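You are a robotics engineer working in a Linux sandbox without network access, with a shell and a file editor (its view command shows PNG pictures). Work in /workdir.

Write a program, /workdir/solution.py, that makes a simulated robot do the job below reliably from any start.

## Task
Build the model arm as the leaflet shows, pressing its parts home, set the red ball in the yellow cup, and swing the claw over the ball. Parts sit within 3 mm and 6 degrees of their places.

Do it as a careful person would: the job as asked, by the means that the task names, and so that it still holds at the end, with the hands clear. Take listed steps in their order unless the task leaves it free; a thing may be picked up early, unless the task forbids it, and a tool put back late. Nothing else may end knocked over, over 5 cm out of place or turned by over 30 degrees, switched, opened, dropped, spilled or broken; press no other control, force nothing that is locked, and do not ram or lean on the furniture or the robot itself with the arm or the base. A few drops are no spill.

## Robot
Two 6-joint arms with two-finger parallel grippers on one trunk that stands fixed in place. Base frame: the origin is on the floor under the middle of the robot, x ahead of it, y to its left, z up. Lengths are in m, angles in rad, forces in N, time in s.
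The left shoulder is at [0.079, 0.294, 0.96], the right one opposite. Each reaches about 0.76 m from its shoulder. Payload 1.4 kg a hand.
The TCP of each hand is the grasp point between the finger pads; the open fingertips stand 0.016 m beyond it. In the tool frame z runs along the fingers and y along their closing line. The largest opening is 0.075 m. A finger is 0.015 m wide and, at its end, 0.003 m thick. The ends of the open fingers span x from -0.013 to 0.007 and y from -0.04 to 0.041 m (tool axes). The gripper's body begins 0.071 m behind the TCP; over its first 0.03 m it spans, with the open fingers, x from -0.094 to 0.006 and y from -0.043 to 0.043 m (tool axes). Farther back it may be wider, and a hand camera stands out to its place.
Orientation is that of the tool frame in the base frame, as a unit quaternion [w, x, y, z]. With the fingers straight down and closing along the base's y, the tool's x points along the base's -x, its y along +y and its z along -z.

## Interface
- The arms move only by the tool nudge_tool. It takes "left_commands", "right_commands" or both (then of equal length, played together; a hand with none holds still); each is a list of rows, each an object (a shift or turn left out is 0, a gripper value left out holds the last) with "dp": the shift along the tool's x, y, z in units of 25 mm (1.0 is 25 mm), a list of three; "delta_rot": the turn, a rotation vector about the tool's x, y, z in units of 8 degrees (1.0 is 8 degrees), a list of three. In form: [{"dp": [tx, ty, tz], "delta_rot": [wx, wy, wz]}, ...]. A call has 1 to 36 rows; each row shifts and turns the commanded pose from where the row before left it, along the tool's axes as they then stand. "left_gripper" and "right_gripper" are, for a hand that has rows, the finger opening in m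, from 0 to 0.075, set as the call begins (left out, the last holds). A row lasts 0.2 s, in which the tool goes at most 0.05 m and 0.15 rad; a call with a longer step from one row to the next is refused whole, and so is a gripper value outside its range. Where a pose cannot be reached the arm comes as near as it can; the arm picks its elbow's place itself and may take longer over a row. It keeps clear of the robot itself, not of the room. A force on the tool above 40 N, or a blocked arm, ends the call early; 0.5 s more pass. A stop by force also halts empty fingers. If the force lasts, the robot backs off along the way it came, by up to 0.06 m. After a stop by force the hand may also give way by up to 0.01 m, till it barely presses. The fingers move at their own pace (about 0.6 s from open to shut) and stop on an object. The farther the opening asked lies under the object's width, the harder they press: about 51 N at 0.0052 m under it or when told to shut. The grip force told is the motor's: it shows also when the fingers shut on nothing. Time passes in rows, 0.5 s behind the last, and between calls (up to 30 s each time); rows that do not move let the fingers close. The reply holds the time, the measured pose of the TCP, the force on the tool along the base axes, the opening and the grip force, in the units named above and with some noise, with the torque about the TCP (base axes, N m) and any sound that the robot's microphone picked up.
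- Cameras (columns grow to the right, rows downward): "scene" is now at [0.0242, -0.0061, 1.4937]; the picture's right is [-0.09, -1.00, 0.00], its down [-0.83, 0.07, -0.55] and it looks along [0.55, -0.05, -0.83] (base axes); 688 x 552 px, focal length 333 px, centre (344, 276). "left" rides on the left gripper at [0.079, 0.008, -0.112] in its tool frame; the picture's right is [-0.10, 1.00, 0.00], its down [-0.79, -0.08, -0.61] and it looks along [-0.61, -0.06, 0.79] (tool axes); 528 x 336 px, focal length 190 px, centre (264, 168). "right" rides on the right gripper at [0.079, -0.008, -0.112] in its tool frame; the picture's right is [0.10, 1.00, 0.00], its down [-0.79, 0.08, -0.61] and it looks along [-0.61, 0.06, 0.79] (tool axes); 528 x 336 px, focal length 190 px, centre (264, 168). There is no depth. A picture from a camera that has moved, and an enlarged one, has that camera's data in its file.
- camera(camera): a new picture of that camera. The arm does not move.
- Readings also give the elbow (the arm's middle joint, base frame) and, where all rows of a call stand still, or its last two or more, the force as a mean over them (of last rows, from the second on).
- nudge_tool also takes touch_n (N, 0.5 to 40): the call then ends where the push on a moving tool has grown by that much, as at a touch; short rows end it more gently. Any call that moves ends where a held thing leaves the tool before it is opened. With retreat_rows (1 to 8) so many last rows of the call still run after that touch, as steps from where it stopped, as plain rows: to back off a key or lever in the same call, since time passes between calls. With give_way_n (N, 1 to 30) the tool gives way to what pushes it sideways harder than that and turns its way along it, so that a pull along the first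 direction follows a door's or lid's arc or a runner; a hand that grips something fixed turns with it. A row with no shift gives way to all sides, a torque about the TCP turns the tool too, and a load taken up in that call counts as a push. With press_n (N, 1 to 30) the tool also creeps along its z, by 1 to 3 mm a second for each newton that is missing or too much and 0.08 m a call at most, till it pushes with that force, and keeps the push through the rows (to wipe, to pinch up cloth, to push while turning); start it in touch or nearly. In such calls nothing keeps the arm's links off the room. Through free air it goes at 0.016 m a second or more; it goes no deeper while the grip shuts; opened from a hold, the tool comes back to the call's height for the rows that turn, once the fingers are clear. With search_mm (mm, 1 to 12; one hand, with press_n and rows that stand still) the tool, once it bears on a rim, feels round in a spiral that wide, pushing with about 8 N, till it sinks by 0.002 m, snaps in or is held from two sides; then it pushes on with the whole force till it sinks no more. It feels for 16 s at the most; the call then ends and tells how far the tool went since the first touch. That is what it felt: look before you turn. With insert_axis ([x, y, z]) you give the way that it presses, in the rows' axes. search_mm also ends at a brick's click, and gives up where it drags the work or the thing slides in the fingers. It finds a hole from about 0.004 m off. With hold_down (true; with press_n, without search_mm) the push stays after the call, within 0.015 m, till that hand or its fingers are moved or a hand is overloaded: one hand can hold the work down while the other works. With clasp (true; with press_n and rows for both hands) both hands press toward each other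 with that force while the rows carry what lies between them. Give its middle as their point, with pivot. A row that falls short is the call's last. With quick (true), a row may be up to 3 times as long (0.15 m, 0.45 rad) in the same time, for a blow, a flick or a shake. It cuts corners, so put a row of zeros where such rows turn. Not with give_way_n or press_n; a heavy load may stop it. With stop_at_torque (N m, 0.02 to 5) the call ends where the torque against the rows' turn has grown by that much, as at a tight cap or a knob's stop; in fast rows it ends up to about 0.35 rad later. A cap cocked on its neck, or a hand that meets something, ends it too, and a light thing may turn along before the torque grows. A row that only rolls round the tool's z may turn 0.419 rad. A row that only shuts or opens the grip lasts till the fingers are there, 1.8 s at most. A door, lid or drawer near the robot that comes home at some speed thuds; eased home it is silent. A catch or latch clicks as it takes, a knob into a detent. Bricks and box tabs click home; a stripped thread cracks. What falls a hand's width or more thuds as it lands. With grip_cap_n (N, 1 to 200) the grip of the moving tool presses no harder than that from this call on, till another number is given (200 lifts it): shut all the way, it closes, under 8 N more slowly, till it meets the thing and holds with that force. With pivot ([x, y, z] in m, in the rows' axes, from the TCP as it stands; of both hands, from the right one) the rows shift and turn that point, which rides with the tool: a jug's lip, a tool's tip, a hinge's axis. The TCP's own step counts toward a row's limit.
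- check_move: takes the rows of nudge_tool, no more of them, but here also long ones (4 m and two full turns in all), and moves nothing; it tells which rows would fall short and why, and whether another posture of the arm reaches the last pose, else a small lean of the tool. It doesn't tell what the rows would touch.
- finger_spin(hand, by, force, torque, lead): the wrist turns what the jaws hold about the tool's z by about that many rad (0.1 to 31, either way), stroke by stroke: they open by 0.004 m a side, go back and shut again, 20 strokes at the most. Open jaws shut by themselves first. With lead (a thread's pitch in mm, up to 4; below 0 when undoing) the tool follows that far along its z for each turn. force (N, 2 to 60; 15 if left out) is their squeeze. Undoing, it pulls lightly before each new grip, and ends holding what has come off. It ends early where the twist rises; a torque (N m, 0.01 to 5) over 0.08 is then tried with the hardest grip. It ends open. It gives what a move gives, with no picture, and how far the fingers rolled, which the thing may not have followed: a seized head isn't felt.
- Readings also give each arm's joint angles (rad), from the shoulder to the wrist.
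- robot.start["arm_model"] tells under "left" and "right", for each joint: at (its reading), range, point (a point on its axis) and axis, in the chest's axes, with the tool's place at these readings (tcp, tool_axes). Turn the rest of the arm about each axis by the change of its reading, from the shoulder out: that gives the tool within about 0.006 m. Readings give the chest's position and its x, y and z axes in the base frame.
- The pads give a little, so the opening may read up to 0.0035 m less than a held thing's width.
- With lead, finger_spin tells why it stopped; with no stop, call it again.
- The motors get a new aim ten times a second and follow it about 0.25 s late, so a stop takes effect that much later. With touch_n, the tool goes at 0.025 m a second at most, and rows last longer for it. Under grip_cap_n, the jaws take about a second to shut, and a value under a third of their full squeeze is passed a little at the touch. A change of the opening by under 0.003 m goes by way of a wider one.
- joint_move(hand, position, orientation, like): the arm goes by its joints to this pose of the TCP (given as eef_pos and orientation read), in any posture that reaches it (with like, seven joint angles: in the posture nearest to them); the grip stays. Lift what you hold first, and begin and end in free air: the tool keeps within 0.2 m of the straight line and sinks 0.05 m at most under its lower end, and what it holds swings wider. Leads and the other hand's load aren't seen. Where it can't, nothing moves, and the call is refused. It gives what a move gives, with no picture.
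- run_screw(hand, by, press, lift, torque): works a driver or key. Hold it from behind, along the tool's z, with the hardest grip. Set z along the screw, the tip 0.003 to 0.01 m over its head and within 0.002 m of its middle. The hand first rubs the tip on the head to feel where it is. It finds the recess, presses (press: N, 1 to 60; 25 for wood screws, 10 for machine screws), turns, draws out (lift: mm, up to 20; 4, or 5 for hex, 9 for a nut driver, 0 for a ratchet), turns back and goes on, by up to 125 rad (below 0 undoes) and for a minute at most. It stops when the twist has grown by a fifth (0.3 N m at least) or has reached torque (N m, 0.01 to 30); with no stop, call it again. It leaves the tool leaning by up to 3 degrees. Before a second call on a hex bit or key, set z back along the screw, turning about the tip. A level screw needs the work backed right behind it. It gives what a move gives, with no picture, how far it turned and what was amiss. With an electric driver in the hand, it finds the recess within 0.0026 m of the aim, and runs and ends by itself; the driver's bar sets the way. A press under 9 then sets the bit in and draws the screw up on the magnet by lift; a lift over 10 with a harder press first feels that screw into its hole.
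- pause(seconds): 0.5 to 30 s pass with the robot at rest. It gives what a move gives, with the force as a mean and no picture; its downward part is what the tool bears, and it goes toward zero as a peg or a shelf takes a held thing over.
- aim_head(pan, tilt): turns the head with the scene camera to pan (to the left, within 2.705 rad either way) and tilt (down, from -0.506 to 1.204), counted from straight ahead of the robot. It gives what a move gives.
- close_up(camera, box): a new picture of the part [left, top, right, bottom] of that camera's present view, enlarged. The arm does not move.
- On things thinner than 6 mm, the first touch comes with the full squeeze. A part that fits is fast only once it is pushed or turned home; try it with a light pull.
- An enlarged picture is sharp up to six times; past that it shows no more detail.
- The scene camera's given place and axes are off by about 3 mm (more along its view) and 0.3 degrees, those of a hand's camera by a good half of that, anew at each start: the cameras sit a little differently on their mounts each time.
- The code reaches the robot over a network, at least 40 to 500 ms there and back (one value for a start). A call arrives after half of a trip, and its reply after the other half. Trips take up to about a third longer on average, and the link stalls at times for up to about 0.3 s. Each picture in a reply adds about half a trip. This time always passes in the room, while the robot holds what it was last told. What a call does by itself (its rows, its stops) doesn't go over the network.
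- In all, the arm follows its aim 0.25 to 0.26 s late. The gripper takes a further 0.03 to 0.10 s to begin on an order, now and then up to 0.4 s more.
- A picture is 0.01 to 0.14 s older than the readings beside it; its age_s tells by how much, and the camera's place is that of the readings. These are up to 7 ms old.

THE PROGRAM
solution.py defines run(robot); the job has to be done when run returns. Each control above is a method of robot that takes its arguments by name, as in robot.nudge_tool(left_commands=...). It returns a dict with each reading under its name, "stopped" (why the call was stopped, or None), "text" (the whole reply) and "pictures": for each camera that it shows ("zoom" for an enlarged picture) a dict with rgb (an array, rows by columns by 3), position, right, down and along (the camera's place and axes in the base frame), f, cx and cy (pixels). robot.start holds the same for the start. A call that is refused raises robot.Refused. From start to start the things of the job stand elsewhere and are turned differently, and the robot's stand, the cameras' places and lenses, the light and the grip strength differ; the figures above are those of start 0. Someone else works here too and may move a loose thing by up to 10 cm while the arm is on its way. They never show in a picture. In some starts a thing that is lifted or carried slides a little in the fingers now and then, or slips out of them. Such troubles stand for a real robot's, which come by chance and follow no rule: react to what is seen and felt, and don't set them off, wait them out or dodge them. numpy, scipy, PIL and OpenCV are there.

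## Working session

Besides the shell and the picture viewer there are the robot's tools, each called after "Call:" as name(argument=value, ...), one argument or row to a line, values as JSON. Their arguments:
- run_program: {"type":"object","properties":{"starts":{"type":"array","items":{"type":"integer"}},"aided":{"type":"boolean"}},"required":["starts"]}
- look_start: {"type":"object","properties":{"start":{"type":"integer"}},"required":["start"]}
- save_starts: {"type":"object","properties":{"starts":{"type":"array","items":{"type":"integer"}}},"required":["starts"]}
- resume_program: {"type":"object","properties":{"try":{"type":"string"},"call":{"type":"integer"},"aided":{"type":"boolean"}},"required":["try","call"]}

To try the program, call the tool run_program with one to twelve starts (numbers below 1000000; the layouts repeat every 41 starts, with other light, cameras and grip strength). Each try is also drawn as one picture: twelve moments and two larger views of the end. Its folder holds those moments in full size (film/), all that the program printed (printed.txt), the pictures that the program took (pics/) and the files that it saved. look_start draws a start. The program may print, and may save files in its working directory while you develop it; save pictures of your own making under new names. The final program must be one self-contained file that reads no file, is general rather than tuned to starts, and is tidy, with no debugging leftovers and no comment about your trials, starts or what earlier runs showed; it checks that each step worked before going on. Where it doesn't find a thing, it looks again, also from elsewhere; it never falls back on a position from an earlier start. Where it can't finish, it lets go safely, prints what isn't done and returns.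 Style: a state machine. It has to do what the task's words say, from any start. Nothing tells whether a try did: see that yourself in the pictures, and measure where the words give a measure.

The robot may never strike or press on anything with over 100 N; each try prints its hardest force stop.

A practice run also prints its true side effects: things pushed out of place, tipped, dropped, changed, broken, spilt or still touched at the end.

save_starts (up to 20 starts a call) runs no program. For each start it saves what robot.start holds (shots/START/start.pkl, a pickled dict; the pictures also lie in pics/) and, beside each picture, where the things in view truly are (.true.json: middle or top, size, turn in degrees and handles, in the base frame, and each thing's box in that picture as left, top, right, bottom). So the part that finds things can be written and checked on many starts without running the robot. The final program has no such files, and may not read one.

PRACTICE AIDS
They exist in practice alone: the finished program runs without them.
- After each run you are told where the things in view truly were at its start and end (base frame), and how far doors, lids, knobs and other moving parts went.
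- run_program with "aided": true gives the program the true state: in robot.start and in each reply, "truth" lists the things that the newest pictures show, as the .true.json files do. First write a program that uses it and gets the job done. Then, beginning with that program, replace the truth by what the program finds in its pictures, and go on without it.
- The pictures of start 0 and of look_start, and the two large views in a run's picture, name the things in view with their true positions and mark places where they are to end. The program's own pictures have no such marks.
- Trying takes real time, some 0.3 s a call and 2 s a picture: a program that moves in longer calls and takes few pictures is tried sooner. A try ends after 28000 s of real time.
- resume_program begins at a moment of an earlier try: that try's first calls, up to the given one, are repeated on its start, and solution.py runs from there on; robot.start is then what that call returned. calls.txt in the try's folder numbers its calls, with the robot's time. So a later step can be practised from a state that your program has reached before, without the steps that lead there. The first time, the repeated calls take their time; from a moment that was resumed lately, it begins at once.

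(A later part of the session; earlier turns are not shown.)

```bash
cd /workdir; grep -n "SWING" runs/028_start30/log.txt | head; awk '/== .* #630 SWING/,/#721 PICK/' runs/028_start30/log.txt | cut -c1-220 | head -190
```

```text
756:== 766 call 429 SWING  R(427,-241,135)t0/g38 c0.1 route 1.0
1224:== 1211 call 630 SWING  R(439,-232,135)t10/g38 c0.1 route 0.2
1320:== 1282 call 680 SWING  R(421,-362,135)t10/g38 c0.1 route 0.2
1580:== 1577 call 875 SWING   route inf
1589:== 1586 call 888 SWING   route inf
1595:== 1586 call 897 SWING   route inf
1601:== 1586 call 906 SWING   route inf
1607:== 1586 call 915 SWING   route inf
1613:== 1586 call 924 SWING   route inf
1619:== 1586 call 933 SWING   route inf
```

```bash
cd /workdir; sed -n 1224,1375p runs/028_start30/log.txt | cut -c1-230
```

```text
== 1211 call 630 SWING  R(439,-232,135)t10/g38 c0.1 route 0.2
   1218 r travel<push_boom<swing n28 at [ 416.2 -164.5  971.4] miss [0.9 -0.9 2.5 | 0.0 -0.6 0.1] w38.2 F [3.4, 1.6, 1.4] 
     fit#160/623 find_self 6 [-0.4 0.5 -1.9 | -0.0 0.3 0.1] m0.76 n447
     fit#160/624 find_model 9 [-0.0 0.0 0.0 | -0.0 -0.0 0.3] m0.12 n512
     fit#160/625 find_self 14 [-0.6 0.6 -1.6 | -0.1 0.3 0.1] m0.48 n887
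     fit#160/626 find_self 14 [-9.7 -6.9 8.2 | -2.2 0.7 6.5] m0.16 n887
     fit#160/627 find_self 14 [0.0 0.2 -0.1 | -0.1 0.0 0.0] m0.49 n883
     fit#160/628 find_self 14 [0.0 0.1 -0.1 | -0.0 0.0 0.0] m0.48 n885
   1222 r go<push_boom<swing n10 at [ 416.4 -158.   917.9] miss [-1.2 -1.9 1.5 | -0.2 0.1 -0.1] w38.2 F [0.9, 1.3, -0.8] 
     fit#161/629 find_self 6 [-0.4 0.9 -0.8 | 0.1 0.2 0.1] m0.76 n406
     fit#161/630 find_model 9 [0.0 -0.0 0.0 | 0.0 0.0 0.5] m0.14 n353
     fit#161/631 find_self 14 [-0.7 1.4 -0.1 | -0.1 0.1 0.1] m0.52 n669
     fit#161/632 find_self 14 [-0.7 1.0 -0.0 | -0.0 0.1 0.1] m0.52 n668
     fit#161/633 find_self 14 [0.0 0.1 0.0 | -0.1 0.0 0.0] m0.52 n675
     fit#161/634 find_self 14 [0.0 0.1 0.0 | -0.0 0.0 0.0] m0.52 n676
   1226 r go<push_boom<swing n6 at [ 416.1 -159.8  910.7] miss [-1.9 2.4 -16.1 | 0.7 0.7 0.6] w38.2 F [2.6, 0.7, 9.0] 
     fit#162/635 find_self 6 [0.4 -0.8 -0.9 | -0.2 0.0 -0.1] m0.75 n436
     fit#162/636 find_model 9 [-0.0 0.0 0.0 | 0.0 0.0 -1.3] m0.15 n345
     fit#162/637 find_self 14 [0.4 -0.8 -0.3 | -0.2 0.0 -0.2] m0.54 n650
     fit#162/638 find_self 14 [0.3 -0.8 -0.3 | -0.2 0.0 -0.2] m0.54 n650
     fit#162/639 find_self 14 [0.1 -0.0 -0.0 | -0.0 0.0 0.0] m0.54 n655
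     fit#162/640 find_self 14 [0.1 -0.0 -0.0 | 0.0 0.0 0.0] m0.54 n655
   1230 r push_boom<swing n12 at [ 447.4 -151.3  911.1] miss [-1.4 -0.8 -16.5 | -0.0 1.5 -0.3] w38.2 F [-2.3, -1.6, 7.4] 
     fit#163/641 find_self 6 [-0.0 0.6 -0.8 | 0.2 0.1 0.2] m0.74 n416
     fit#163/642 find_model 9 [-0.0 0.0 0.0 | 0.0 -0.0 4.6] m0.57 n396
     fit#163/643 find_self 14 [-0.0 0.3 0.5 | -0.1 -0.0 -0.1] m0.74 n699
   1234 r push_boom<swing n10 at [ 457.5 -152.3  911. ] miss [-0.5 -0.3 -16.5 | 0.1 1.4 -0.1] w38.2 F [1.3, -1.0, 8.9] 
     fit#164/644 find_self 6 [0.0 0.4 -0.9 | 0.1 0.1 0.1] m0.67 n554
     fit#164/645 find_self 6 [0.0 0.4 -0.9 | 0.1 0.1 0.1] m0.67 n554
     fit#164/646 find_model 9 [-0.0 0.0 0.0 | 0.0 -0.0 5.1] m0.58 n398
     fit#164/647 find_self 14 [-0.0 0.4 0.5 | -0.1 -0.0 -0.0] m0.77 n735
   1237 r push_boom<swing n7 at [ 458.9 -154.1  911.6] miss [-1.9 1.4 -17.0 | 0.3 1.6 -0.0] w38.2 F [0.7, 0.5, 12.2] 
     fit#165/648 find_self 6 [0.3 -0.8 -0.2 | -0.1 -0.1 -0.1] m0.67 n562
     fit#165/649 find_self 6 [0.3 -0.8 -0.2 | -0.1 -0.1 -0.1] m0.67 n562
     fit#165/650 find_model 9 [-0.0 0.0 0.0 | 0.0 -0.0 4.5] m0.60 n411
     fit#165/651 find_self 14 [-0.0 -0.3 0.3 | 0.1 -0.0 -0.0] m0.77 n729
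   1240 r push_boom<swing n7 at [ 459.7 -152.5  911.2] miss [-2.7 -0.1 -16.6 | -0.1 1.6 -0.2] w38.2 F [3.2, 1.1, 12.2] 
     fit#166/652 find_self 6 [0.0 0.2 -0.4 | 0.1 0.0 0.0] m0.65 n556
     fit#166/653 find_self 6 [0.0 0.2 -0.4 | 0.1 0.0 0.0] m0.65 n556
     fit#166/654 find_model 9 [-0.0 0.0 0.0 | 0.0 -0.0 3.9] m0.66 n412
     fit#166/655 find_self 14 [0.0 0.2 0.1 | -0.0 -0.0 -0.0] m0.77 n740
   1243 r push_boom<swing n6 at [ 460.7 -152.2  911.4] miss [-3.8 -0.5 -16.8 | -0.1 1.3 -0.1] w38.2 F [3.7, 1.4, 12.3] 
     fit#167/656 find_self 6 [-0.3 0.5 -0.2 | 0.1 0.1 0.1] m0.64 n522
     fit#167/657 find_self 6 [-0.3 0.5 -0.2 | 0.1 0.1 0.1] m0.64 n522
     fit#167/658 find_model 9 [-0.0 0.0 0.0 | 0.0 -0.0 3.2] m0.63 n420
     fit#167/659 find_self 14 [0.0 0.2 0.3 | -0.1 -0.0 0.0] m0.76 n722
   1246 r push_boom<swing n6 at [ 460.8 -152.3  911. ] miss [-3.8 -0.4 -16.4 | 0.1 1.6 0.2] w38.2 F [1.5, 0.5, 14.0] 
     fit#168/660 find_self 6 [-0.0 0.3 -0.4 | 0.1 0.0 -0.0] m0.65 n549
     fit#168/661 find_self 6 [-0.0 0.3 -0.4 | 0.1 0.0 -0.0] m0.65 n549
     fit#168/662 find_model 9 [-0.0 0.0 0.0 | 0.0 -0.0 3.3] m0.66 n412
     fit#168/663 find_self 14 [0.0 0.2 0.2 | -0.1 -0.0 -0.0] m0.77 n726
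   1249 r push_boom<swing n6 at [ 461.4 -153.3  911.2] miss [-4.4 0.7 -16.6 | 0.1 1.4 0.0] w38.2 F [2.3, 1.1, 14.9] 
     fit#169/664 find_self 6 [0.1 -0.3 -0.3 | -0.1 0.0 0.0] m0.68 n513
     fit#169/665 find_self 6 [0.1 -0.3 -0.3 | -0.1 0.0 0.0] m0.69 n513
     fit#169/666 find_model 9 [0.0 0.0 0.0 | 0.0 0.0 3.0] m0.69 n415
     fit#169/667 find_self 14 [0.0 -0.0 0.2 | -0.0 0.0 0.0] m0.76 n711
   1252 r push_boom<swing n6 at [ 463.3 -153.1  910.9] miss [-1.1 0.3 -16.3 | 0.2 0.9 0.4] w38.2 F [3.8, 1.2, 15.3] 
     fit#170/668 find_self 6 [-0.1 -0.4 -0.4 | -0.0 0.1 -0.1] m0.77 n436
     fit#170/669 find_model 9 [-0.0 0.0 0.0 | -0.0 -0.0 2.0] m0.64 n412
     fit#170/670 find_self 14 [0.0 0.1 0.3 | -0.0 -0.0 -0.0] m0.75 n681
   1254 r push_boom<swing n5 at [ 464.6 -153.   911.1] miss [0.3 0.1 -16.5 | 0.2 0.5 0.5] w38.2 F [3.2, 1.2, 16.1] 
     fit#171/671 find_self 6 [-0.1 -0.1 -0.0 | 0.0 0.0 0.1] m0.83 n398
     fit#171/672 find_model 9 [-0.0 0.0 0.0 | 0.0 -0.0 1.4] m0.61 n406
     fit#171/673 find_self 14 [0.0 -0.0 0.4 | -0.0 0.0 -0.0] m0.75 n671
   1257 r push_boom<swing n5 at [ 464.9 -153.   910.6] miss [0.1 0.1 -16.0 | 0.1 0.6 0.7] w38.2 F [4.1, 1.3, 15.7] 
     fit#172/674 find_self 6 [-0.1 -0.1 -0.2 | -0.0 0.0 -0.0] m0.84 n399
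     fit#172/675 find_model 9 [-0.0 0.0 0.0 | -0.0 -0.0 1.1] m0.63 n407
     fit#172/676 find_self 14 [0.0 0.0 0.1 | -0.0 0.0 -0.0] m0.75 n669
   1259 r push_boom<swing n5 at [ 465.2 -152.3  910.5] miss [-0.2 -0.6 -16.0 | 0.2 0.7 0.4] w38.2 F [1.4, -0.1, 16.6] 
     fit#173/677 find_self 6 [0.0 0.3 -0.0 | 0.1 -0.0 0.1] m0.83 n395
     fit#173/678 find_model 9 [-0.0 0.0 0.0 | -0.0 -0.0 1.0] m0.65 n401
     fit#173/679 find_self 14 [-0.0 0.2 -0.0 | -0.0 -0.0 0.0] m0.76 n667
   1262 r push_boom<swing n5 at [ 465.7 -153.3  910.4] miss [-0.8 0.4 -15.8 | 0.4 0.3 0.7] w38.2 F [4.0, 2.6, 16.7] 
     fit#174/680 find_self 6 [0.0 -0.6 -0.3 | -0.1 0.0 -0.1] m0.82 n399
     fit#174/681 find_model 9 [-0.0 0.0 0.0 | -0.0 -0.0 0.8] m0.63 n400
     fit#174/682 find_self 14 [-0.0 0.1 0.1 | -0.0 -0.0 -0.0] m0.75 n651
   1264 r push_boom<swing n5 at [ 465.9 -152.7  910.5] miss [-0.9 -0.2 -16.0 | 0.1 0.5 0.7] w38.2 F [4.0, 2.5, 18.0] 
     fit#175/683 find_self 6 [0.0 0.1 -0.1 | 0.0 0.0 0.0] m0.82 n399
     fit#175/684 find_model 9 [0.0 0.0 0.0 | -0.0 0.0 0.6] m0.63 n401
     fit#175/685 find_self 14 [0.0 0.1 0.0 | -0.0 -0.0 0.0] m0.74 n668
   1266 r push_boom<swing n5 at [ 465.8 -152.3  910.6] miss [-0.8 -0.6 -16.1 | 0.1 0.5 0.7] w38.2 F [2.6, 0.2, 17.4] 
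     fit#176/686 find_self 6 [0.0 0.3 -0.0 | 0.1 0.0 0.0] m0.80 n398
     fit#176/687 find_model 9 [-0.0 0.0 0.0 | -0.0 -0.0 0.7] m0.61 n400
     fit#176/688 find_self 14 [-0.0 0.2 0.1 | -0.0 -0.0 -0.0] m0.73 n667
   1269 r push_boom<swing n5 at [ 465.9 -152.9  910.5] miss [-0.9 -0.0 -16.0 | 0.1 0.6 0.7] w38.2 F [3.5, 1.2, 17.5] 
     fit#177/689 find_self 6 [-0.1 -0.1 -0.2 | 0.0 0.0 0.0] m0.83 n399
     fit#177/690 find_model 9 [0.0 0.0 0.0 | -0.0 0.0 0.6] m0.63 n403
     fit#177/691 find_self 14 [0.0 0.1 0.0 | -0.0 -0.0 -0.0] m0.75 n662
   1271 r push_boom<swing n5 at [ 466.  -152.2  910.9] miss [-1.0 -0.7 -16.3 | 0.1 0.6 0.5] w38.2 F [0.2, 0.4, 16.7] 
   1274 r go<push_boom<swing n9 at [ 460.1 -151.9  911.2] miss [-10.1 -0.5 -16.6 | -0.8 3.1 0.3] w38.1 F [-1.7, -0.9, 13.1] 
   1276 r go<push_boom<swing n8 at [ 443.1 -159.8  908.2] miss [6.8 2.0 36.0 | 1.5 -5.1 0.1] w38.2 F [0.7, 0.7, -0.9] 
  (swing cpu 15s)
== 1276 call 669 VERIFY  
   1282 r travel<park<look_at_desk n23 at [ 207.2 -586.7  950.6] miss [2.2 -6.1 18.8 | -3.6 -1.9 0.0] w38.2 F [-2.1, 2.1, -0.1] 
  (verify cpu 9s)
  world leaf(627,72,132) boar(443,184,33) missing [] swing -44.6
== 1282 call 680 SWING  R(421,-362,135)t10/g38 c0.1 route 0.2
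   1297 r travel<push_boom<swing n17 at [ 482.  -322.   942.9] miss [-0.3 -4.2 30.6 | -0.5 -3.8 -0.6] w38.2 F [2.8, 0.1, 0.3] 
     fit#178/692 find_self 6 [-0.4 0.2 -1.2 | -0.2 0.2 -0.3] m0.86 n404
     fit#178/693 find_model 9 [0.0 0.0 0.0 | -0.0 0.0 0.4] m0.60 n451
     fit#178/694 find_self 14 [0.3 0.2 0.5 | -0.1 0.1 0.0] m0.78 n700
   1300 r go<push_boom<swing n7 at [ 481.5 -321.3  903.2] miss [4.8 -1.1 15.9 | -0.5 -2.6 0.0] w38.2 F [0.6, -0.1, 0.5] 
     fit#179/695 find_self 6 [-0.4 0.3 -0.9 | -0.1 0.1 -0.1] m0.90 n376
     fit#179/696 find_model 9 [0.0 -0.0 0.0 | 0.0 0.0 -0.2] m0.62 n370
     fit#179/697 find_self 14 [0.2 -0.1 0.4 | -0.0 0.0 0.1] m0.83 n595
   1302 r go<push_boom<swing n5 at [ 486.1 -320.6  887.2] miss [2.6 -0.8 7.1 | 0.1 -1.2 -0.1] w38.2 F [-1.9, -0.5, 0.5] 
     fit#180/698 find_self 6 [-0.3 -0.2 -0.6 | -0.1 0.1 -0.1] m0.93 n332
     fit#180/699 find_model 9 [0.0 0.0 0.0 | 0.0 0.0 -0.1] m0.51 n297
     fit#180/700 find_self 14 [0.3 -0.1 0.3 | -0.0 0.1 0.1] m0.84 n512
   1306 r push_boom<swing n12 at [ 468.5 -297.9  886.1] miss [-0.2 1.3 8.1 | 0.4 -0.6 -0.0] w38.2 F [-2.3, -0.9, 0.3] 
     fit#181/701 find_self 6 [0.0 1.0 -1.0 | 0.2 0.0 0.0] m0.94 n327
     fit#181/702 find_model 9 [0.0 0.0 0.0 | -0.0 -0.0 -1.9] m0.48 n316
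     fit#181/703 find_self 14 [0.3 0.1 0.6 | -0.1 0.1 0.0] m0.79 n505
   1310 r push_boom<swing n12 at [ 450.2 -284.2  890.3] miss [0.2 0.2 3.9 | 0.5 -0.2 0.1] w38.2 F [-2.0, 0.3, 0.3] 
     fit#182/704 find_self 6 [0.0 -0.4 -1.3 | -0.0 0.1 -0.1] m0.92 n318
     fit#182/705 find_model 9 [-0.0 0.0 0.0 | 0.0 -0.0 -0.9] m0.53 n320
     fit#182/706 find_self 14 [-0.0 -0.0 0.7 | -0.1 -0.0 -0.0] m0.81 n513
   1314 r push_boom<swing n12 at [ 430.6 -275.3  892.1] miss [-2.1 0.5 1.9 | -0.3 0.2 -0.1] w38.2 F [-2.6, -0.1, -1.5] 
     fit#183/707 find_self 6 [-0.4 0.5 -1.2 | 0.2 0.2 0.1] m0.88 n434
     fit#183/708 find_model 9 [-0.0 0.0 0.0 | -0.0 -0.0 -2.2] m0.47 n344
     fit#183/709 find_self 14 [0.0 0.2 0.5 | -0.1 -0.0 -0.0] m0.78 n635
   1317 r push_boom<swing n8 at [ 421.1 -272.1  893.1] miss [-1.9 0.0 0.5 | -0.0 -0.0 0.1] w38.2 F [-0.5, 0.2, 0.5] 
     fit#184/710 find_self 6 [-0.6 -0.0 -0.5 | 0.0 0.2 0.1] m0.87 n447
     fit#184/711 find_model 9 [-0.0 0.0 0.0 | 0.0 -0.0 -2.1] m0.46 n298
     fit#184/712 find_self 14 [-0.0 0.4 0.3 | -0.2 -0.0 -0.0] m0.78 n609
   1319 r push_boom<swing n5 at [ 414.7 -269.8  891.6] miss [1.7 0.0 0.4 | 0.0 -0.5 -0.1] w38.2 F [-1.5, -0.2, 0.0] 
     fit#185/713 find_self 6 [0.3 -0.1 -0.4 | 0.0 -0.0 0.0] m0.81 n447
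     fit#185/714 find_model 9 [-0.0 0.0 0.0 | -0.0 -0.0 1.9] m0.42 n175
     fit#185/715 find_self 14 [-0.1 -0.0 -0.0 | 0.0 -0.0 -0.0] m0.75 n522
   1322 r push_boom<swing n6 at [ 427.5 -273.7  871.9] miss [6.6 3.6 15.5 | 0.6 -2.8 0.3] w38.2 F [-1.2, -0.7, -2.2] 
     fit#186/716 find_self 6 [-0.7 0.4 0.5 | 0.1 0.2 0.3] m0.65 n390
     fit#186/717 find_self 6 [-0.7 0.4 0.5 | 0.1 0.2 0.3] m0.65 n390
     fit#186/718 find_model 9 [-0.0 0.0 0.0 | -0.0 -0.0 0.3] m0.46 n29
     fit#186/719 find_self 14 [-0.0 0.0 0.2 | -0.0 0.0 0.0] m0.67 n344
     fit#186/720 find_self 14 [-0.0 -0.0 0.2 | -0.0 0.0 0.0] m0.67 n341
   1325 r push_boom<swing n6 at [ 435.4 -274.8  872.2] miss [5.5 17.0 2.1 | 2.5 -2.3 1.1] w38.2 F [0.6, -4.2, 1.7] 
     fit#187/721 find_self 6 [0.6 -0.2 -0.1 | -0.0 -0.1 -0.1] m0.64 n398
     fit#187/722 find_self 6 [0.6 -0.2 -0.1 | -0.0 -0.1 -0.1] m0.64 n398
     fit#187/723 find_model 9 [0.0 -0.0 -0.0 | 0.0 0.0 -3.9] m0.37 n20
     fit#187/724 find_self 14 [0.0 -0.0 0.0 | 0.0 0.0 -0.0] m0.63 n332
     fit#187/725 find_self 14 [0.1 -0.1 0.0 | 0.0 0.0 -0.0] m0.63 n327
   1328 r push_boom<swing n5 at [ 449.2 -214.2  836.7] miss [5.2 11.0 4.7 | 4.1 -1.7 0.1] w38.2 F [1.6, 0.6, 3.6] ['heard: pop']
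     fit#188/726 find_self 6 [0.6 0.3 -1.1 | 0.0 -0.1 -0.3] m0.33 n381
     fit#188/727 find_self 6 [0.6 0.3 -1.3 | 0.1 -0.1 -0.3] m0.34 n381
     fit#188/728 find_model 9 [0.0 0.0 0.0 | 0.0 0.0 0.0] m0.00 n0
     fit#188/729 find_self 14 [-0.0 0.1 -0.3 | 0.0 0.0 -0.0] m0.33 n382
     fit#188/730 find_self 14 [-0.0 0.1 -0.3 | -0.0 0.0 -0.0] m0.33 n382
   1333 r push_boom<swing n8 at [536.5 166.3 822.7] miss [16.2 -8.6 13.8 | -0.1 -3.1 -1.6] w37.9 F [-2.4, 0.5, -0.5] ['heard: thud']
     fit#189/731 find_model 9 [0.0 -0.0 0.0 | 0.0 -0.0 -8.5] m1.00 n64
     fit#189/732 find_self 14 [2.2 -1.1 -0.3 | -0.2 0.1 -0.8] m0.86 n64
   1337 r push_boom<swing n7 at [206.2 284.4 848.7] miss [-94.6 96.0 64.1 | 10.9 -4.2 -0.4] w38.2 F [-5.7, -7.8, 2.8] ["right hand out of reach, approached as far as the arm can: row 10 (row 10: the arm would meet the robot's body
!! Trouble: the right arm was stopped: out of reach
```

```bash
cd /workdir; cat src/f_arm.py; cat src/g_world.py
```

```text
# ---------------------------------------------------------------------------------------------
# One arm: soft joints with friction, whose true angles differ from their readings
# ---------------------------------------------------------------------------------------------

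SHOULDER = np.eye(6)[1]


class Trouble(Exception):
    """A step did not go as expected; the text says what was seen or felt."""


class Arm:
    """The error of the readings is tracked by a Kalman filter that pictures from the hand correct.

    Its state: a lasting and a passing error of each joint, and the shift of the whole arm.
    """

    CAMERA_PLACE = {"left": (0.079, 0.008, -0.1123), "right": (0.079, -0.008, -0.1123)}
    STIFFNESS = np.array([80, 80, 80, 10, 10, 10.0])
    FRICTION = np.array([12.5, 27, 18, 22, 21, 18]) * 1e-3
    MOST_SAG = np.array([3, 50, 50, 50, 30, 20]) * 1e-3
    FLEX = np.array([0, 0.03, 0.035, 0.07, 0.11, 0.08])
    PLAY = np.array([0.0043, 0, 0, 0, 0, 0])
    JERKINESS = np.array([1.2, 1.5, 1.2, 0.8, 0.8, 0.4])
    LASTING_ERROR = np.array([0.8, 1.0, 1.0, 2.0, 2.0, 2.0]) * DEG
    PASSING_ERROR = np.array([0.25, 0.35, 0.45, 0.9, 0.9, 0.9]) * DEG
    JITTER = np.array([1.0, 1.0, 1.0, 2.5, 2.5, 2.5]) * 1e-3

    def __init__(self, robot, hand):
        self.robot, self.hand = robot, hand
        self.chain = Chain(robot.start, hand)
        self.error, self.sight = np.zeros(15), np.array(robot.start["pictures"]["scene"]["along"])
        self.forget()
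        self.sag = np.array([0, -3, -3, 1, 0, -1]) * 1e-3
        self.band, self.snapped = self.FRICTION.copy(), False
        self.aim = self.read = self.chain.solve(self.told(robot.start))[0]
        self.take(robot.start)
        self.camera = View(robot.start["pictures"][hand])
        self.mount = pose(self.CAMERA_PLACE[hand], self.told(robot.start)[:3, :3].T @ self.camera.T[:3, :3])
        self.load, self.grip = None, None

    def forget(self):
        """The head, by which things are placed, errs most along its line of sight."""
        self.doubt = np.diag(np.r_[self.LASTING_ERROR, self.PASSING_ERROR, [3.5 * MM] * 3] ** 2)
        self.doubt[12:, 12:] += np.outer(self.sight, self.sight) * (8 * MM) ** 2

    def told(self, reply):
        w, *axis = reply[self.hand + "_orientation"]
        return pose(reply[self.hand + "_eef_pos"], rot(unit(np.array(axis, float)) * 2 * np.arctan2(norm(axis), w)))

    def take(self, reply):
        """Note the pose that the motors tell, and what was heard. The passing error fades with the way gone."""
        self.reply, self.opening = reply, reply[self.hand + "_width"]
        self.snapped = (self.snapped or "snap" in reply["text"]) and "pop" not in reply["text"]
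        self.motors = self.chain.solve(shifted(self.told(reply), self.chain.shift))[0]
        strain = self.aim - self.motors
        read = self.motors - self.FLEX * strain - self.PLAY * np.tanh(strain / 0.01)
        way = norm(read - self.read)
        keep = np.repeat([1.0, np.exp(-way), 1.0], [6, 6, 3])
        fresh = (1 - np.exp(-2 * way)) * self.PASSING_ERROR ** 2 + min(way / 0.02, 1) * self.JITTER ** 2
        self.error = keep * self.error
        self.doubt = keep[:, None] * self.doubt * keep + np.diag(np.r_[np.zeros(6), fresh, np.zeros(3)])
        self.read = read

    @property
    def offset(self):
        return self.error[:6] + self.error[6:12]

    @property
    def q(self):
        return self.read + self.offset

    @property
    def T(self):
        return self.chain.forward(self.q)

    @property
    def held(self):
        return self.load.at(self.T @ self.grip)

    def bodies(self, q, opening):
        """The gripper and the forearm, as obstacles for the other arm."""
        return gripper(self.chain.forward(q), opening) + [Body("limb", LIMB, pose(at)) for at in self.chain.spine(q)]

    def sensitivity(self, point):
        return np.c_[np.tile(self.chain.jacobian(self.q, point), 2), np.eye(6, 3)]

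    def scatter(self, point):
        """Covariance of the hand's pose, as a twist about point."""
        slope = self.sensitivity(point)
        return slope @ self.doubt @ slope.T + np.linalg.inv(spread(0.2, 0.05))

    def correct(self, seen, point, covariance):
        """Take in that the hand was seen at a pose, with that covariance about point."""
        scatter = self.scatter(point)
        gain = self.doubt @ self.sensitivity(point).T @ np.linalg.inv(scatter)
        doubt = self.doubt - gain @ (scatter - covariance) @ gain.T
        for _ in range(2):
            move = seen @ inverse(self.T)
            self.believe(self.error + gain @ np.r_[apply(move, point) - point, rotvec(move[:3, :3])], doubt)

    def believe(self, error, doubt):
        self.error, self.doubt = error, doubt
        self.chain.shift, self.chain.bias = error[12:], error[:6]

    def picture(self, box):
        view = View(self.robot.close_up(camera=self.hand, box=box.tolist())["pictures"]["zoom"])
        view.T = self.T @ self.mount
        return view

    def send(self, aims, opening=None, **options):
        """Play the poses of these joint aims, one row each. Tells why, if the arm did not get there."""
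        rows, last = [], self.chain.forward(self.aim)
        for aim in aims:
            start, end = last, self.chain.forward(aim)
            step = gap(start, end)
            count = int(max(norm(step[:3]) / 0.045, norm(step[3:]) / 0.14)) + 1
            for share in np.arange(1, count + 1) / count:
                here = between(start, end, share)
                local = inverse(last) @ here
                rows.append({"dp": (local[:3, 3] / 0.025).tolist(),
                             "delta_rot": (rotvec(local[:3, :3]) / (8 * DEG)).tolist()})
                last = here
        if opening is not None:
            options[self.hand + "_gripper"] = float(np.clip(opening, 0, 0.075))
        self.aim, short = aims[-1], False
        for first in range(0, len(rows), 36):
            self.take(self.robot.nudge_tool(**{self.hand + "_commands": rows[first:first + 36]}, **options))
            short = short or "out of reach" in self.reply["text"]
            if self.reply["stopped"]:
                break
        stopped = self.reply["stopped"] or (short and np.abs(self.aim - self.motors).max() > 0.055 and "out of reach")
        self.aim = self.motors if stopped else self.aim
        return stopped

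    def play(self, aims, opening=None):
        """Aim the joints, as far as they can follow; it is trouble if the arm is stopped."""
        aims = np.clip(aims, self.chain.limits[:, 0] + 0.01, self.chain.limits[:, 1] - 0.01)
        aims[:, 2] = np.maximum(aims[:, 2], 0.42)
        stopped = self.send(aims, opening)
        if stopped:
            raise Trouble(f"the {self.hand} arm was stopped: {stopped}")

    def leads(self, path):
        """For true joint angles, the aims that lead each joint by its friction, and the last way of each."""
        last, side, aims = self.read, np.zeros(6), []
        for goal in np.array(path) - self.offset:
            side = np.where(np.abs(goal - last) < 1e-9, 0, np.clip(side + (goal - last) / 0.0005, -1, 1))
            aims.append(goal + self.sag + self.band * side)
            last = goal
        return aims, side

    def follow(self, path, opening=None):
        """Go through true joint angles, come to rest without strain, and learn from how far each joint missed."""
        aims, side = self.leads(path)
        begin, goal = self.read, path[-1] - self.offset
        self.play(aims + aims[-1:] * min(len(aims), 2) + [goal + self.sag], opening)
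        miss, asked = np.clip(goal - self.read, -0.02, 0.02), (goal - begin) * side
        stuck = (self.read - begin) * side < np.minimum(0.3 * asked, 0.001)
        change = (asked > 0.0012) * np.where(stuck, side * np.clip(asked, 0.002, 0.005), 0.5 * miss)
        self.sag = np.clip(self.sag + 0.6 * change, -self.MOST_SAG, self.MOST_SAG)
        self.band = np.clip(self.band + 0.4 * change * side, 0.5 * self.FRICTION, 1.8 * self.FRICTION)

    def clipped(self, q):
        """The nearest true joint angles that the arm can reach against its friction."""
        return np.clip(q, self.chain.limits[:, 0] + self.offset + 0.03, self.chain.limits[:, 1] + self.offset - 0.03)

    def attainable(self, q):
        """Where the wrist is at a limit, the tool keeps its place and gives up some of its turn."""
        place, q = self.chain.forward(q)[:3, 3], np.r_[q[:3], self.clipped(q)[3:]]
        for _ in range(2):
            q[:3] += np.linalg.solve(self.chain.jacobian(q)[:3, :3], place - self.chain.forward(q)[:3, 3])
        return q

    def line(self, goal, speed=0.012, start=None):
        """Joint angles along the straight line to a pose."""
        start = self.T if start is None else start
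        step = gap(start, goal)
        count = int(max(norm(step[:3]) / speed, norm(step[3:]) / (6 * speed))) + 1
        path, room = self.chain.solve(np.array([between(start, goal, (i + 1) / count) for i in range(count)]))
        if room.min() < -0.08:
            raise Trouble(f"the {self.hand} arm cannot reach that far")
        return np.array([self.attainable(q) for q in path])

    def go(self, goal, speed=0.012, opening=None):
        self.follow(self.line(goal, speed), opening)

    def miss(self, q, goal, local):
        """What is wanting at these joint angles: at a point that rides with the tool, and in turn."""
        T = self.chain.forward(q)
        return np.r_[apply(goal, local) - apply(T, local), gap(T, goal)[3:]]

    def least_move(self, q, goal, local, within, prices=JERKINESS):
        """The small move toward a pose that is worth making, given that each joint moves in jerks."""
        miss = self.miss(q, goal, local) / within
        slope = self.chain.jacobian(q, apply(goal, local)) / within[:, None]
        best = (np.inf, None)
        for used in itertools.product((0, 1), repeat=6):
            move = np.linalg.solve((slope * used).T @ (slope * used) + 100 * np.eye(6), (slope * used).T @ miss)
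            move = (self.clipped(q + move) - q) * used
            cost = ((miss - slope @ move) ** 2).sum() + prices @ used
            best = (cost, move) if cost < best[0] else best
        return best[1]

    def trim(self, goal, within, tries=3):
        """Bring the tool to a pose by small moves."""
        for _ in range(tries):
            move = self.least_move(self.q, goal, np.zeros(3), within)
            if not move.any():
                return
            self.follow([self.q + move])

    def dropped(self, q, local, height):
        """The joint angles at which the shoulder alone has brought a point of the tool to a height."""
        q = q.copy()
        for _ in range(2):
            point = apply(self.chain.forward(q), local)
            q[1] += (height - point[2]) / self.chain.jacobian(q, point)[2, 1]
        return q

    def line_up(self, goal, local, within, tries=6):
        """Hover so that the shoulder alone will lower the tool onto a pose. Tells how far the tool had to go."""
        height, begin = apply(goal, local)[2], apply(self.T, local)
        for _ in range(tries):
            landed = self.dropped(self.q, local, height)
            hover = landed + self.least_move(landed, goal, local, within, self.JERKINESS * (1 - SHOULDER))
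            hover[1] = self.q[1]
            if not 2 * MM < apply(self.chain.forward(hover), local)[2] - height < 9 * MM:
                hover = self.dropped(hover, local, height + 5.5 * MM)
            if np.allclose(hover, self.q):
                break
            self.follow([hover])
        return norm(apply(self.T, local) - begin)

    def bracing(self, point, force):
        """What the aims need on top, for a downward force on a point."""
        return self.chain.jacobian(self.q, point)[:3].T @ (-force * EZ) / self.STIFFNESS

    def lean(self, q, point, force):
        """Bear down toward q with the shoulder, while the other joints stay stuck where they are."""
        self.play([q - self.offset + self.sag + self.band * SHOULDER + self.bracing(point, force)] * 2)

    def press(self, goal, point, force):
        """Bear down toward a pose with all joints."""
        self.play([self.leads([self.chain.solve(goal)[0]])[0][0] + self.bracing(point, force)] * 2)

    def wiggle(self, goal, point, force, radius):
        """Bear down toward a pose and circle round it, which frees the joints to give way."""
        poses = [shifted(goal, (x, y, 0)) for x, y in [*ring(0, 0, radius, 8)] * 2 + [(0, 0)] * 2]
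        self.play(self.leads(self.chain.solve(np.array(poses))[0])[0] + self.bracing(point, force))

    def relax(self, opening=None, rows=1):
        """Aim at where the arm is, so that it bears on nothing."""
        self.play([self.read + self.sag] * rows, opening)

    def jump(self, q):
        """Go by the joints through free air, which also tells exactly what the arm is aiming at."""
        T = shifted(self.chain.forward(q), -self.chain.shift)
        turn = rotvec(T[:3, :3])
        orientation = np.r_[np.cos(norm(turn) / 2), unit(turn) * np.sin(norm(turn) / 2)]
        reply = self.robot.joint_move(hand=self.hand, position=T[:3, 3].tolist(), orientation=orientation.tolist())
        self.aim = np.array(q, float)
        self.take(reply)
# ---------------------------------------------------------------------------------------------
# What is known of the desk
# ---------------------------------------------------------------------------------------------

DESK, CELL = (0.24, 0.76, -0.66, 0.44), 4 * MM
DESK_GRID = np.stack(np.meshgrid(np.arange(*DESK[:2], CELL), np.arange(*DESK[2:], CELL), indexing="ij"), -1)
PLATES = {"board": (np.array([0.195, 0.1]), 0.0), "base": (np.array([0.15, 0.08]), 16 * MM)}


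def desk_cells(points):
    """Rows and columns of points in a map of the desk."""
    return np.rint((points[..., :2] - DESK_GRID[0, 0]) / CELL).astype(np.int32)


def paint(chart, points, value):
    """Fill the hull of some points in a map of the desk."""
    return cv2.fillConvexPoly(chart, cv2.convexHull(desk_cells(points)[:, ::-1].copy()), value)


def rim(plate, margin):
    """The corners of the board or the base, with a margin."""
    x, y = PLATES[plate.name][0] + margin
    return apply(plate.T, np.c_[rectangle(-x, x, -y, y), np.zeros(4)])


class World:
    """The desk's height, the things that lie loose on it, and the model as far as it is built."""

    def __init__(self):
        self.floor, self.least_score = 0.74, 0.5
        self.loose, self.carried, self.clutter = [], [], []
        self.model, self.unseen, self.refuted = {}, [], []
        self.bare = np.zeros(DESK_GRID.shape[:2], bool)

    def missing(self):
        """The kinds of the things that are not accounted for, large ones first."""
        names = ["leaflet", "board"] + [step.kind for step in STEPS]
        for body in self.loose + self.carried + list(self.model.values())[2:]:
            names.remove(body.name)
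        return sorted(names, key=list(KINDS).index)

    def bodies(self, without=None):
        return [body for body in self.loose + list(self.model.values()) if body is not without]

    def scene(self, without=None, extra=()):
        return Scene(self.bodies(without) + self.clutter + list(extra), self.floor)

    def tower(self):
        """The turntable and all that turns with it."""
        names = ["turntable"]
        for step in STEPS:
            if step.parent in names and step.name in self.model:
                names.append(step.name)
        return [self.model[name] for name in names]

    def swing(self):
        """The angle from the cup to the claw, about the turntable's axis."""
        return yaw_of(inverse(self.model["base"].T) @ self.model["turntable"].T)

    def turn_tower(self, motion):
        for body in self.tower():
            body.T = motion @ body.T

    def move_model(self, motion):
        for body in self.model.values():
            body.T = motion @ body.T

    def seat(self, step):
        return self.model[step.parent].T @ step.seat

    def to_do(self):
        return [step for step in STEPS if step.name not in self.model]

    def imagined(self, steps=(), swing=None):
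        """A copy of the world with more parts on the model, or with the claw swung elsewhere."""
        world = copy.copy(self)
        world.model = {name: body.at(body.T) for name, body in self.model.items()}
        for step in steps:
            world.model[step.name] = Body(step.kind, KINDS[step.kind].shape, world.seat(step))
        if swing is not None:
            world.turn_tower(twist(np.r_[0, 0, 0, EZ * (swing - self.swing())], self.model["turntable"].T[:3, 3]))
        return world
```

```bash
cd /workdir; sed -n 1165,1224p runs/028_start30/log.txt | cut -c1-200; C=2 S=1 python3 dev/show.py 028_start30 157 158 159 160 161 162 2>&1 | tail -3; cat dev/show.py
```

```text
   1165 r press<press_home<fit_part n2 at [ 403.5 -101.9  913.1]  w23.2 F [0.1, -1.3, -1.6] 
      press 4 N part-point [-0.6 -0.3 -0.1]
   1166 r press<press_home<fit_part n2 at [ 403.2 -101.1  912. ]  w23.2 F [-3.6, -3.6, 5.0] 
      press 6 N part-point [-1.1  0.4 -1.2]
   1167 r relax<press_home<fit_part n2 at [ 403.2 -100.4  912.7]  w23.2 F [0.8, -0.3, 2.7] 
   1168 r let_go<fit_part<mount n1 at [ 403.1 -100.1  912.7]  w42.3 F [-0.1, -0.2, -0.2] 
   1170 r go<fit_part<mount n10 at [ 398.7 -103.3  964.8] miss [-1.6 1.1 -2.7 | -0.4 0.3 0.4] w42.3 F [-1.3, 0.2, -0.4] 
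== 1170 call 605 INSPECT  
     fit#152/598 find_self 13 [-0.6 -0.8 -0.7 | -0.0 -0.1 0.1] m0.81 n465
     fit#152/599 inspect jaw [1.0 0.4 -0.7 | -0.6 0.5 -0.1] m0.63 n63
     fit#152/600 inspect jaw [1.0 0.4 -0.7 | -0.6 0.5 -0.1] m0.63 n63
     fit#152/601 inspect jaw [2.5 1.3 5.6 | -1.1 0.1 -0.1] m0.26 n75
>> The right jaw is in place.
== 1170 call 606 PICK ball R(441,-412,-0)t10/g70 c0.0 route 1.5
   1177 r travel<pick<pick n21 at [ 453.2 -416.   880.9] miss [-1.5 1.5 -0.3 | 0.4 0.1 0.5] w69.9 F [4.0, -1.0, 1.2] 
     fit#153/602 find_self 15 [-4.1 0.4 0.3 | -0.0 0.7 0.1] m0.83 n436
     fit#153/603 find_part ball [0.1 -0.0 -0.7 | 0.0 0.0 -0.0] m0.83 n60
     fit#153/604 find_part ball [0.2 0.0 -1.3 | 0.0 0.0 -0.7] m0.88 n60
   1180 r go<pick<pick n9 at [ 441.9 -412.7  800.6] miss [1.8 0.0 -0.6 | 0.0 -0.0 -0.0] w69.9 F [-4.6, 0.9, -0.3] 
     fit#154/605 find_self 15 [-1.6 -0.4 -0.8 | -0.1 0.3 0.1] m0.77 n184
     fit#154/606 find_part ball [0.1 -0.0 -0.3 | -0.0 0.0 0.0] m0.99 n60
   1182 r go<pick<pick n7 at [ 439.7 -411.3  770.2] miss [1.1 -0.6 -0.1 | 0.2 -0.0 -0.3] w69.9 F [-1.1, 0.5, -0.5] 
     fit#155/607 find_self 15 [0.2 0.2 0.1 | -0.0 -0.0 0.0] m0.79 n136
     fit#155/608 find_part ball [-0.0 0.0 0.1 | 0.0 -0.0 0.0] m0.93 n60
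   1184 r trim<pick<pick n3 at [ 440.4 -412.4  770. ] miss [0.1 0.5 -0.4 | -0.1 -0.0 0.1] w69.9 F [1.5, -1.4, -0.2] 
   1185 r shut_on<pick<pick n1 at [ 440.3 -412.4  770. ]  w50.3 F [0.7, -0.2, -0.3] 
   1188 r pick<pick n10 at [ 440.1 -412.4  808.8] miss [0.2 -0.0 3.2 | -0.1 -0.2 -0.0] w50.3 F [-0.4, 0.0, -1.5] 
     fit#156/609 find_load ball [-0.3 0.0 1.1 | 0.0 0.0 0.0] m0.87 n60
== 1188 call 616 MOUNT ball R(451,-96,32)t10/g62 c1.7 route 1.7
   1195 r travel<hover<fit_part n26 at [448.3 -97.8 847. ] miss [3.3 2.2 2.2 | 0.5 -0.5 -0.8] w50.3 F [0.8, -0.3, -0.3] 
     fit#157/610 find_load ball [0.5 0.1 -0.1 | -0.0 -0.0 0.0] m0.86 n41
     fit#157/611 find_self 5 [-1.3 1.2 0.5 | -0.0 0.2 -0.1] m0.81 n277
     fit#157/612 find_model 9 [-0.0 0.0 -0.0 | -0.0 0.0 0.5] m0.23 n302
     fit#157/613 find_self 13 [-1.6 1.1 1.3 | 0.3 0.2 0.0] m0.51 n504
     fit#157/614 find_self 13 [-1.0 1.3 -0.6 | -0.6 -0.1 -0.3] m0.51 n495
    seat: part is off [-1.4 -3.3 42.3 | -0.8 0.2 0.0] swing 20.0 grip [-0.5 -0.4 0.0 | -0.0 -0.1 -0.0]
   1198 r go<align<fit_part n7 at [453.  -93.2 815.7] miss [-0.1 -1.6 -1.2 | 0.1 0.1 -0.3] w50.3 F [0.1, -0.8, -0.1] 
     fit#158/615 find_load ball [-0.2 0.2 0.9 | 0.0 0.0 -0.0] m1.00 n35
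     fit#158/616 find_self 13 [-0.1 0.9 -0.7 | 0.3 0.0 0.2] m0.43 n223
     fit#158/617 find_self 13 [-0.1 0.9 -0.7 | 0.3 0.0 0.2] m0.43 n223
    seat: part is off [2.1 1.7 13.9 | -0.1 -0.8 0.0] swing 20.0 grip [0.1 -0.0 -1.0 | -0.0 -0.2 0.0]
   1200 r line_up<align<fit_part n3 at [453.4 -95.1 816.1] miss [0.8 0.5 -0.2 | 0.1 -0.3 0.3] w50.3 F [1.7, 1.0, 0.1] 
   1201 r line_up<align<fit_part n3 at [454.1 -95.3 816.1] miss [0.2 0.5 -0.2 | -0.0 -0.1 -0.0] w50.3 F [0.9, 0.4, -0.9] 
   1202 r line_up<align<fit_part n3 at [454.1 -94.8 816.2] miss [0.4 0.3 -0.1 | 0.0 -0.1 -0.2] w50.3 F [-2.9, -0.8, 0.0] 
   1204 r line_up<align<fit_part n3 at [454.4 -94.  816.1] miss [0.0 -0.3 0.0 | -0.0 0.0 0.0] w50.3 F [-2.8, -0.9, -0.1] 
   1205 r lean<find_pegs<fit_part n2 at [449.1 -95.5 801.5]  w50.3 F [-2.9, -1.1, 2.7] 
      lean 1.0 N part-point [-2.9 -0.1 -1. ]
   1206 r press<press_home<fit_part n2 at [452.6 -95.8 801.3]  w50.3 F [7.5, 3.5, 1.4] 
      press 2 N part-point [ 1.2 -0.1 -1.2]
   1207 r relax<press_home<fit_part n2 at [450.8 -94.9 800.9]  w50.3 F [-3.8, -1.7, -0.7] 
   1208 r let_go<fit_part<mount n1 at [451.4 -96.2 800.8]  w62.3 F [-2.8, -1.0, 0.3] 
   1211 r go<fit_part<mount n10 at [456.4 -99.1 848.6] miss [-0.5 0.2 1.7 | -0.1 0.1 -0.3] w62.3 F [0.1, -0.2, -1.1] 
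== 1211 call 629 INSPECT  
     fit#159/618 find_self 6 [-0.8 -1.6 0.7 | -0.2 0.1 0.2] m0.85 n196
     fit#159/619 find_model 9 [0.0 -0.0 0.0 | 0.0 0.0 0.6] m0.03 n128
     fit#159/620 inspect ball [0.2 -0.0 -1.3 | 0.0 0.1 0.0] m1.00 n27
     fit#159/621 inspect ball [0.2 -0.0 -1.4 | 0.0 0.1 0.0] m1.00 n27
     fit#159/622 inspect ball [0.2 -0.0 -1.4 | 0.0 0.1 0.0] m1.00 n27
>> The ball is in place.
== 1211 call 630 SWING  R(439,-232,135)t10/g38 c0.1 route 0.2
exec(open('dev/vis.py').read())
SH={k:v.shape for k,v in KINDS.items()}
def rec(run):
    r=pickle.load(open('runs/%s/rec.pkl'%run,'rb')); return r
def view_of(run,R,no,T=None):
    p=[p for p in R[1] if p[0]==no][0]; im=cv2.imread('runs/%s/v%03d.jpg'%(run,no))[:,:,::-1].copy()
    v=View(dict(rgb=im,position=(0,0,0),right=EX,down=EY,along=EZ,f=p[5],cx=p[6][0]+.5,cy=p[6][1]+.5)); v.T=T; v.pic=p; return v
def bodies_of(l): return [Body(n,SH[n],T) for n,T in l if n in SH]
def blinds_of(v): return gripper(v.T@inverse(v.pic[4]),v.pic[7],FINGER)[:3]
def show(run,R,no,k=None,s=2,edges=True):
    rs=[r for r in R[0] if r[0]==no] if k is None else [R[0][k]]
    r=rs[-1]; v=view_of(run,R,r[0],r[1]); b=bodies_of(r[2]+r[3])
    im=draw(v,b,blinds_of(v),s=s) if edges else cv2.resize(v.rgb[:,:,::-1],None,fx=s,fy=s,interpolation=cv2.INTER_CUBIC)
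    cv2.putText(im,str(r[0]),(5,25),0,.8,(0,255,255),2); return im
if __name__=='__main__':
    run=sys.argv[1]; R=rec(run); s=float(os.environ.get('S',1.5)); ims=[]
    for a in sys.argv[2:]:
        e=not a.endswith('r'); a=a.rstrip('r'); ims.append(show(run,R,None,int(a[1:]),s,e) if a[0]=='/' else show(run,R,int(a),None,s,e))
    n=int(os.environ.get('C',2))
    while len(ims)%n: ims.append(ims[0]*0)
    cv2.imwrite('/tmp/m.png',np.vstack([np.hstack(ims[i:i+n]) for i in range(0,len(ims),n)]))
```

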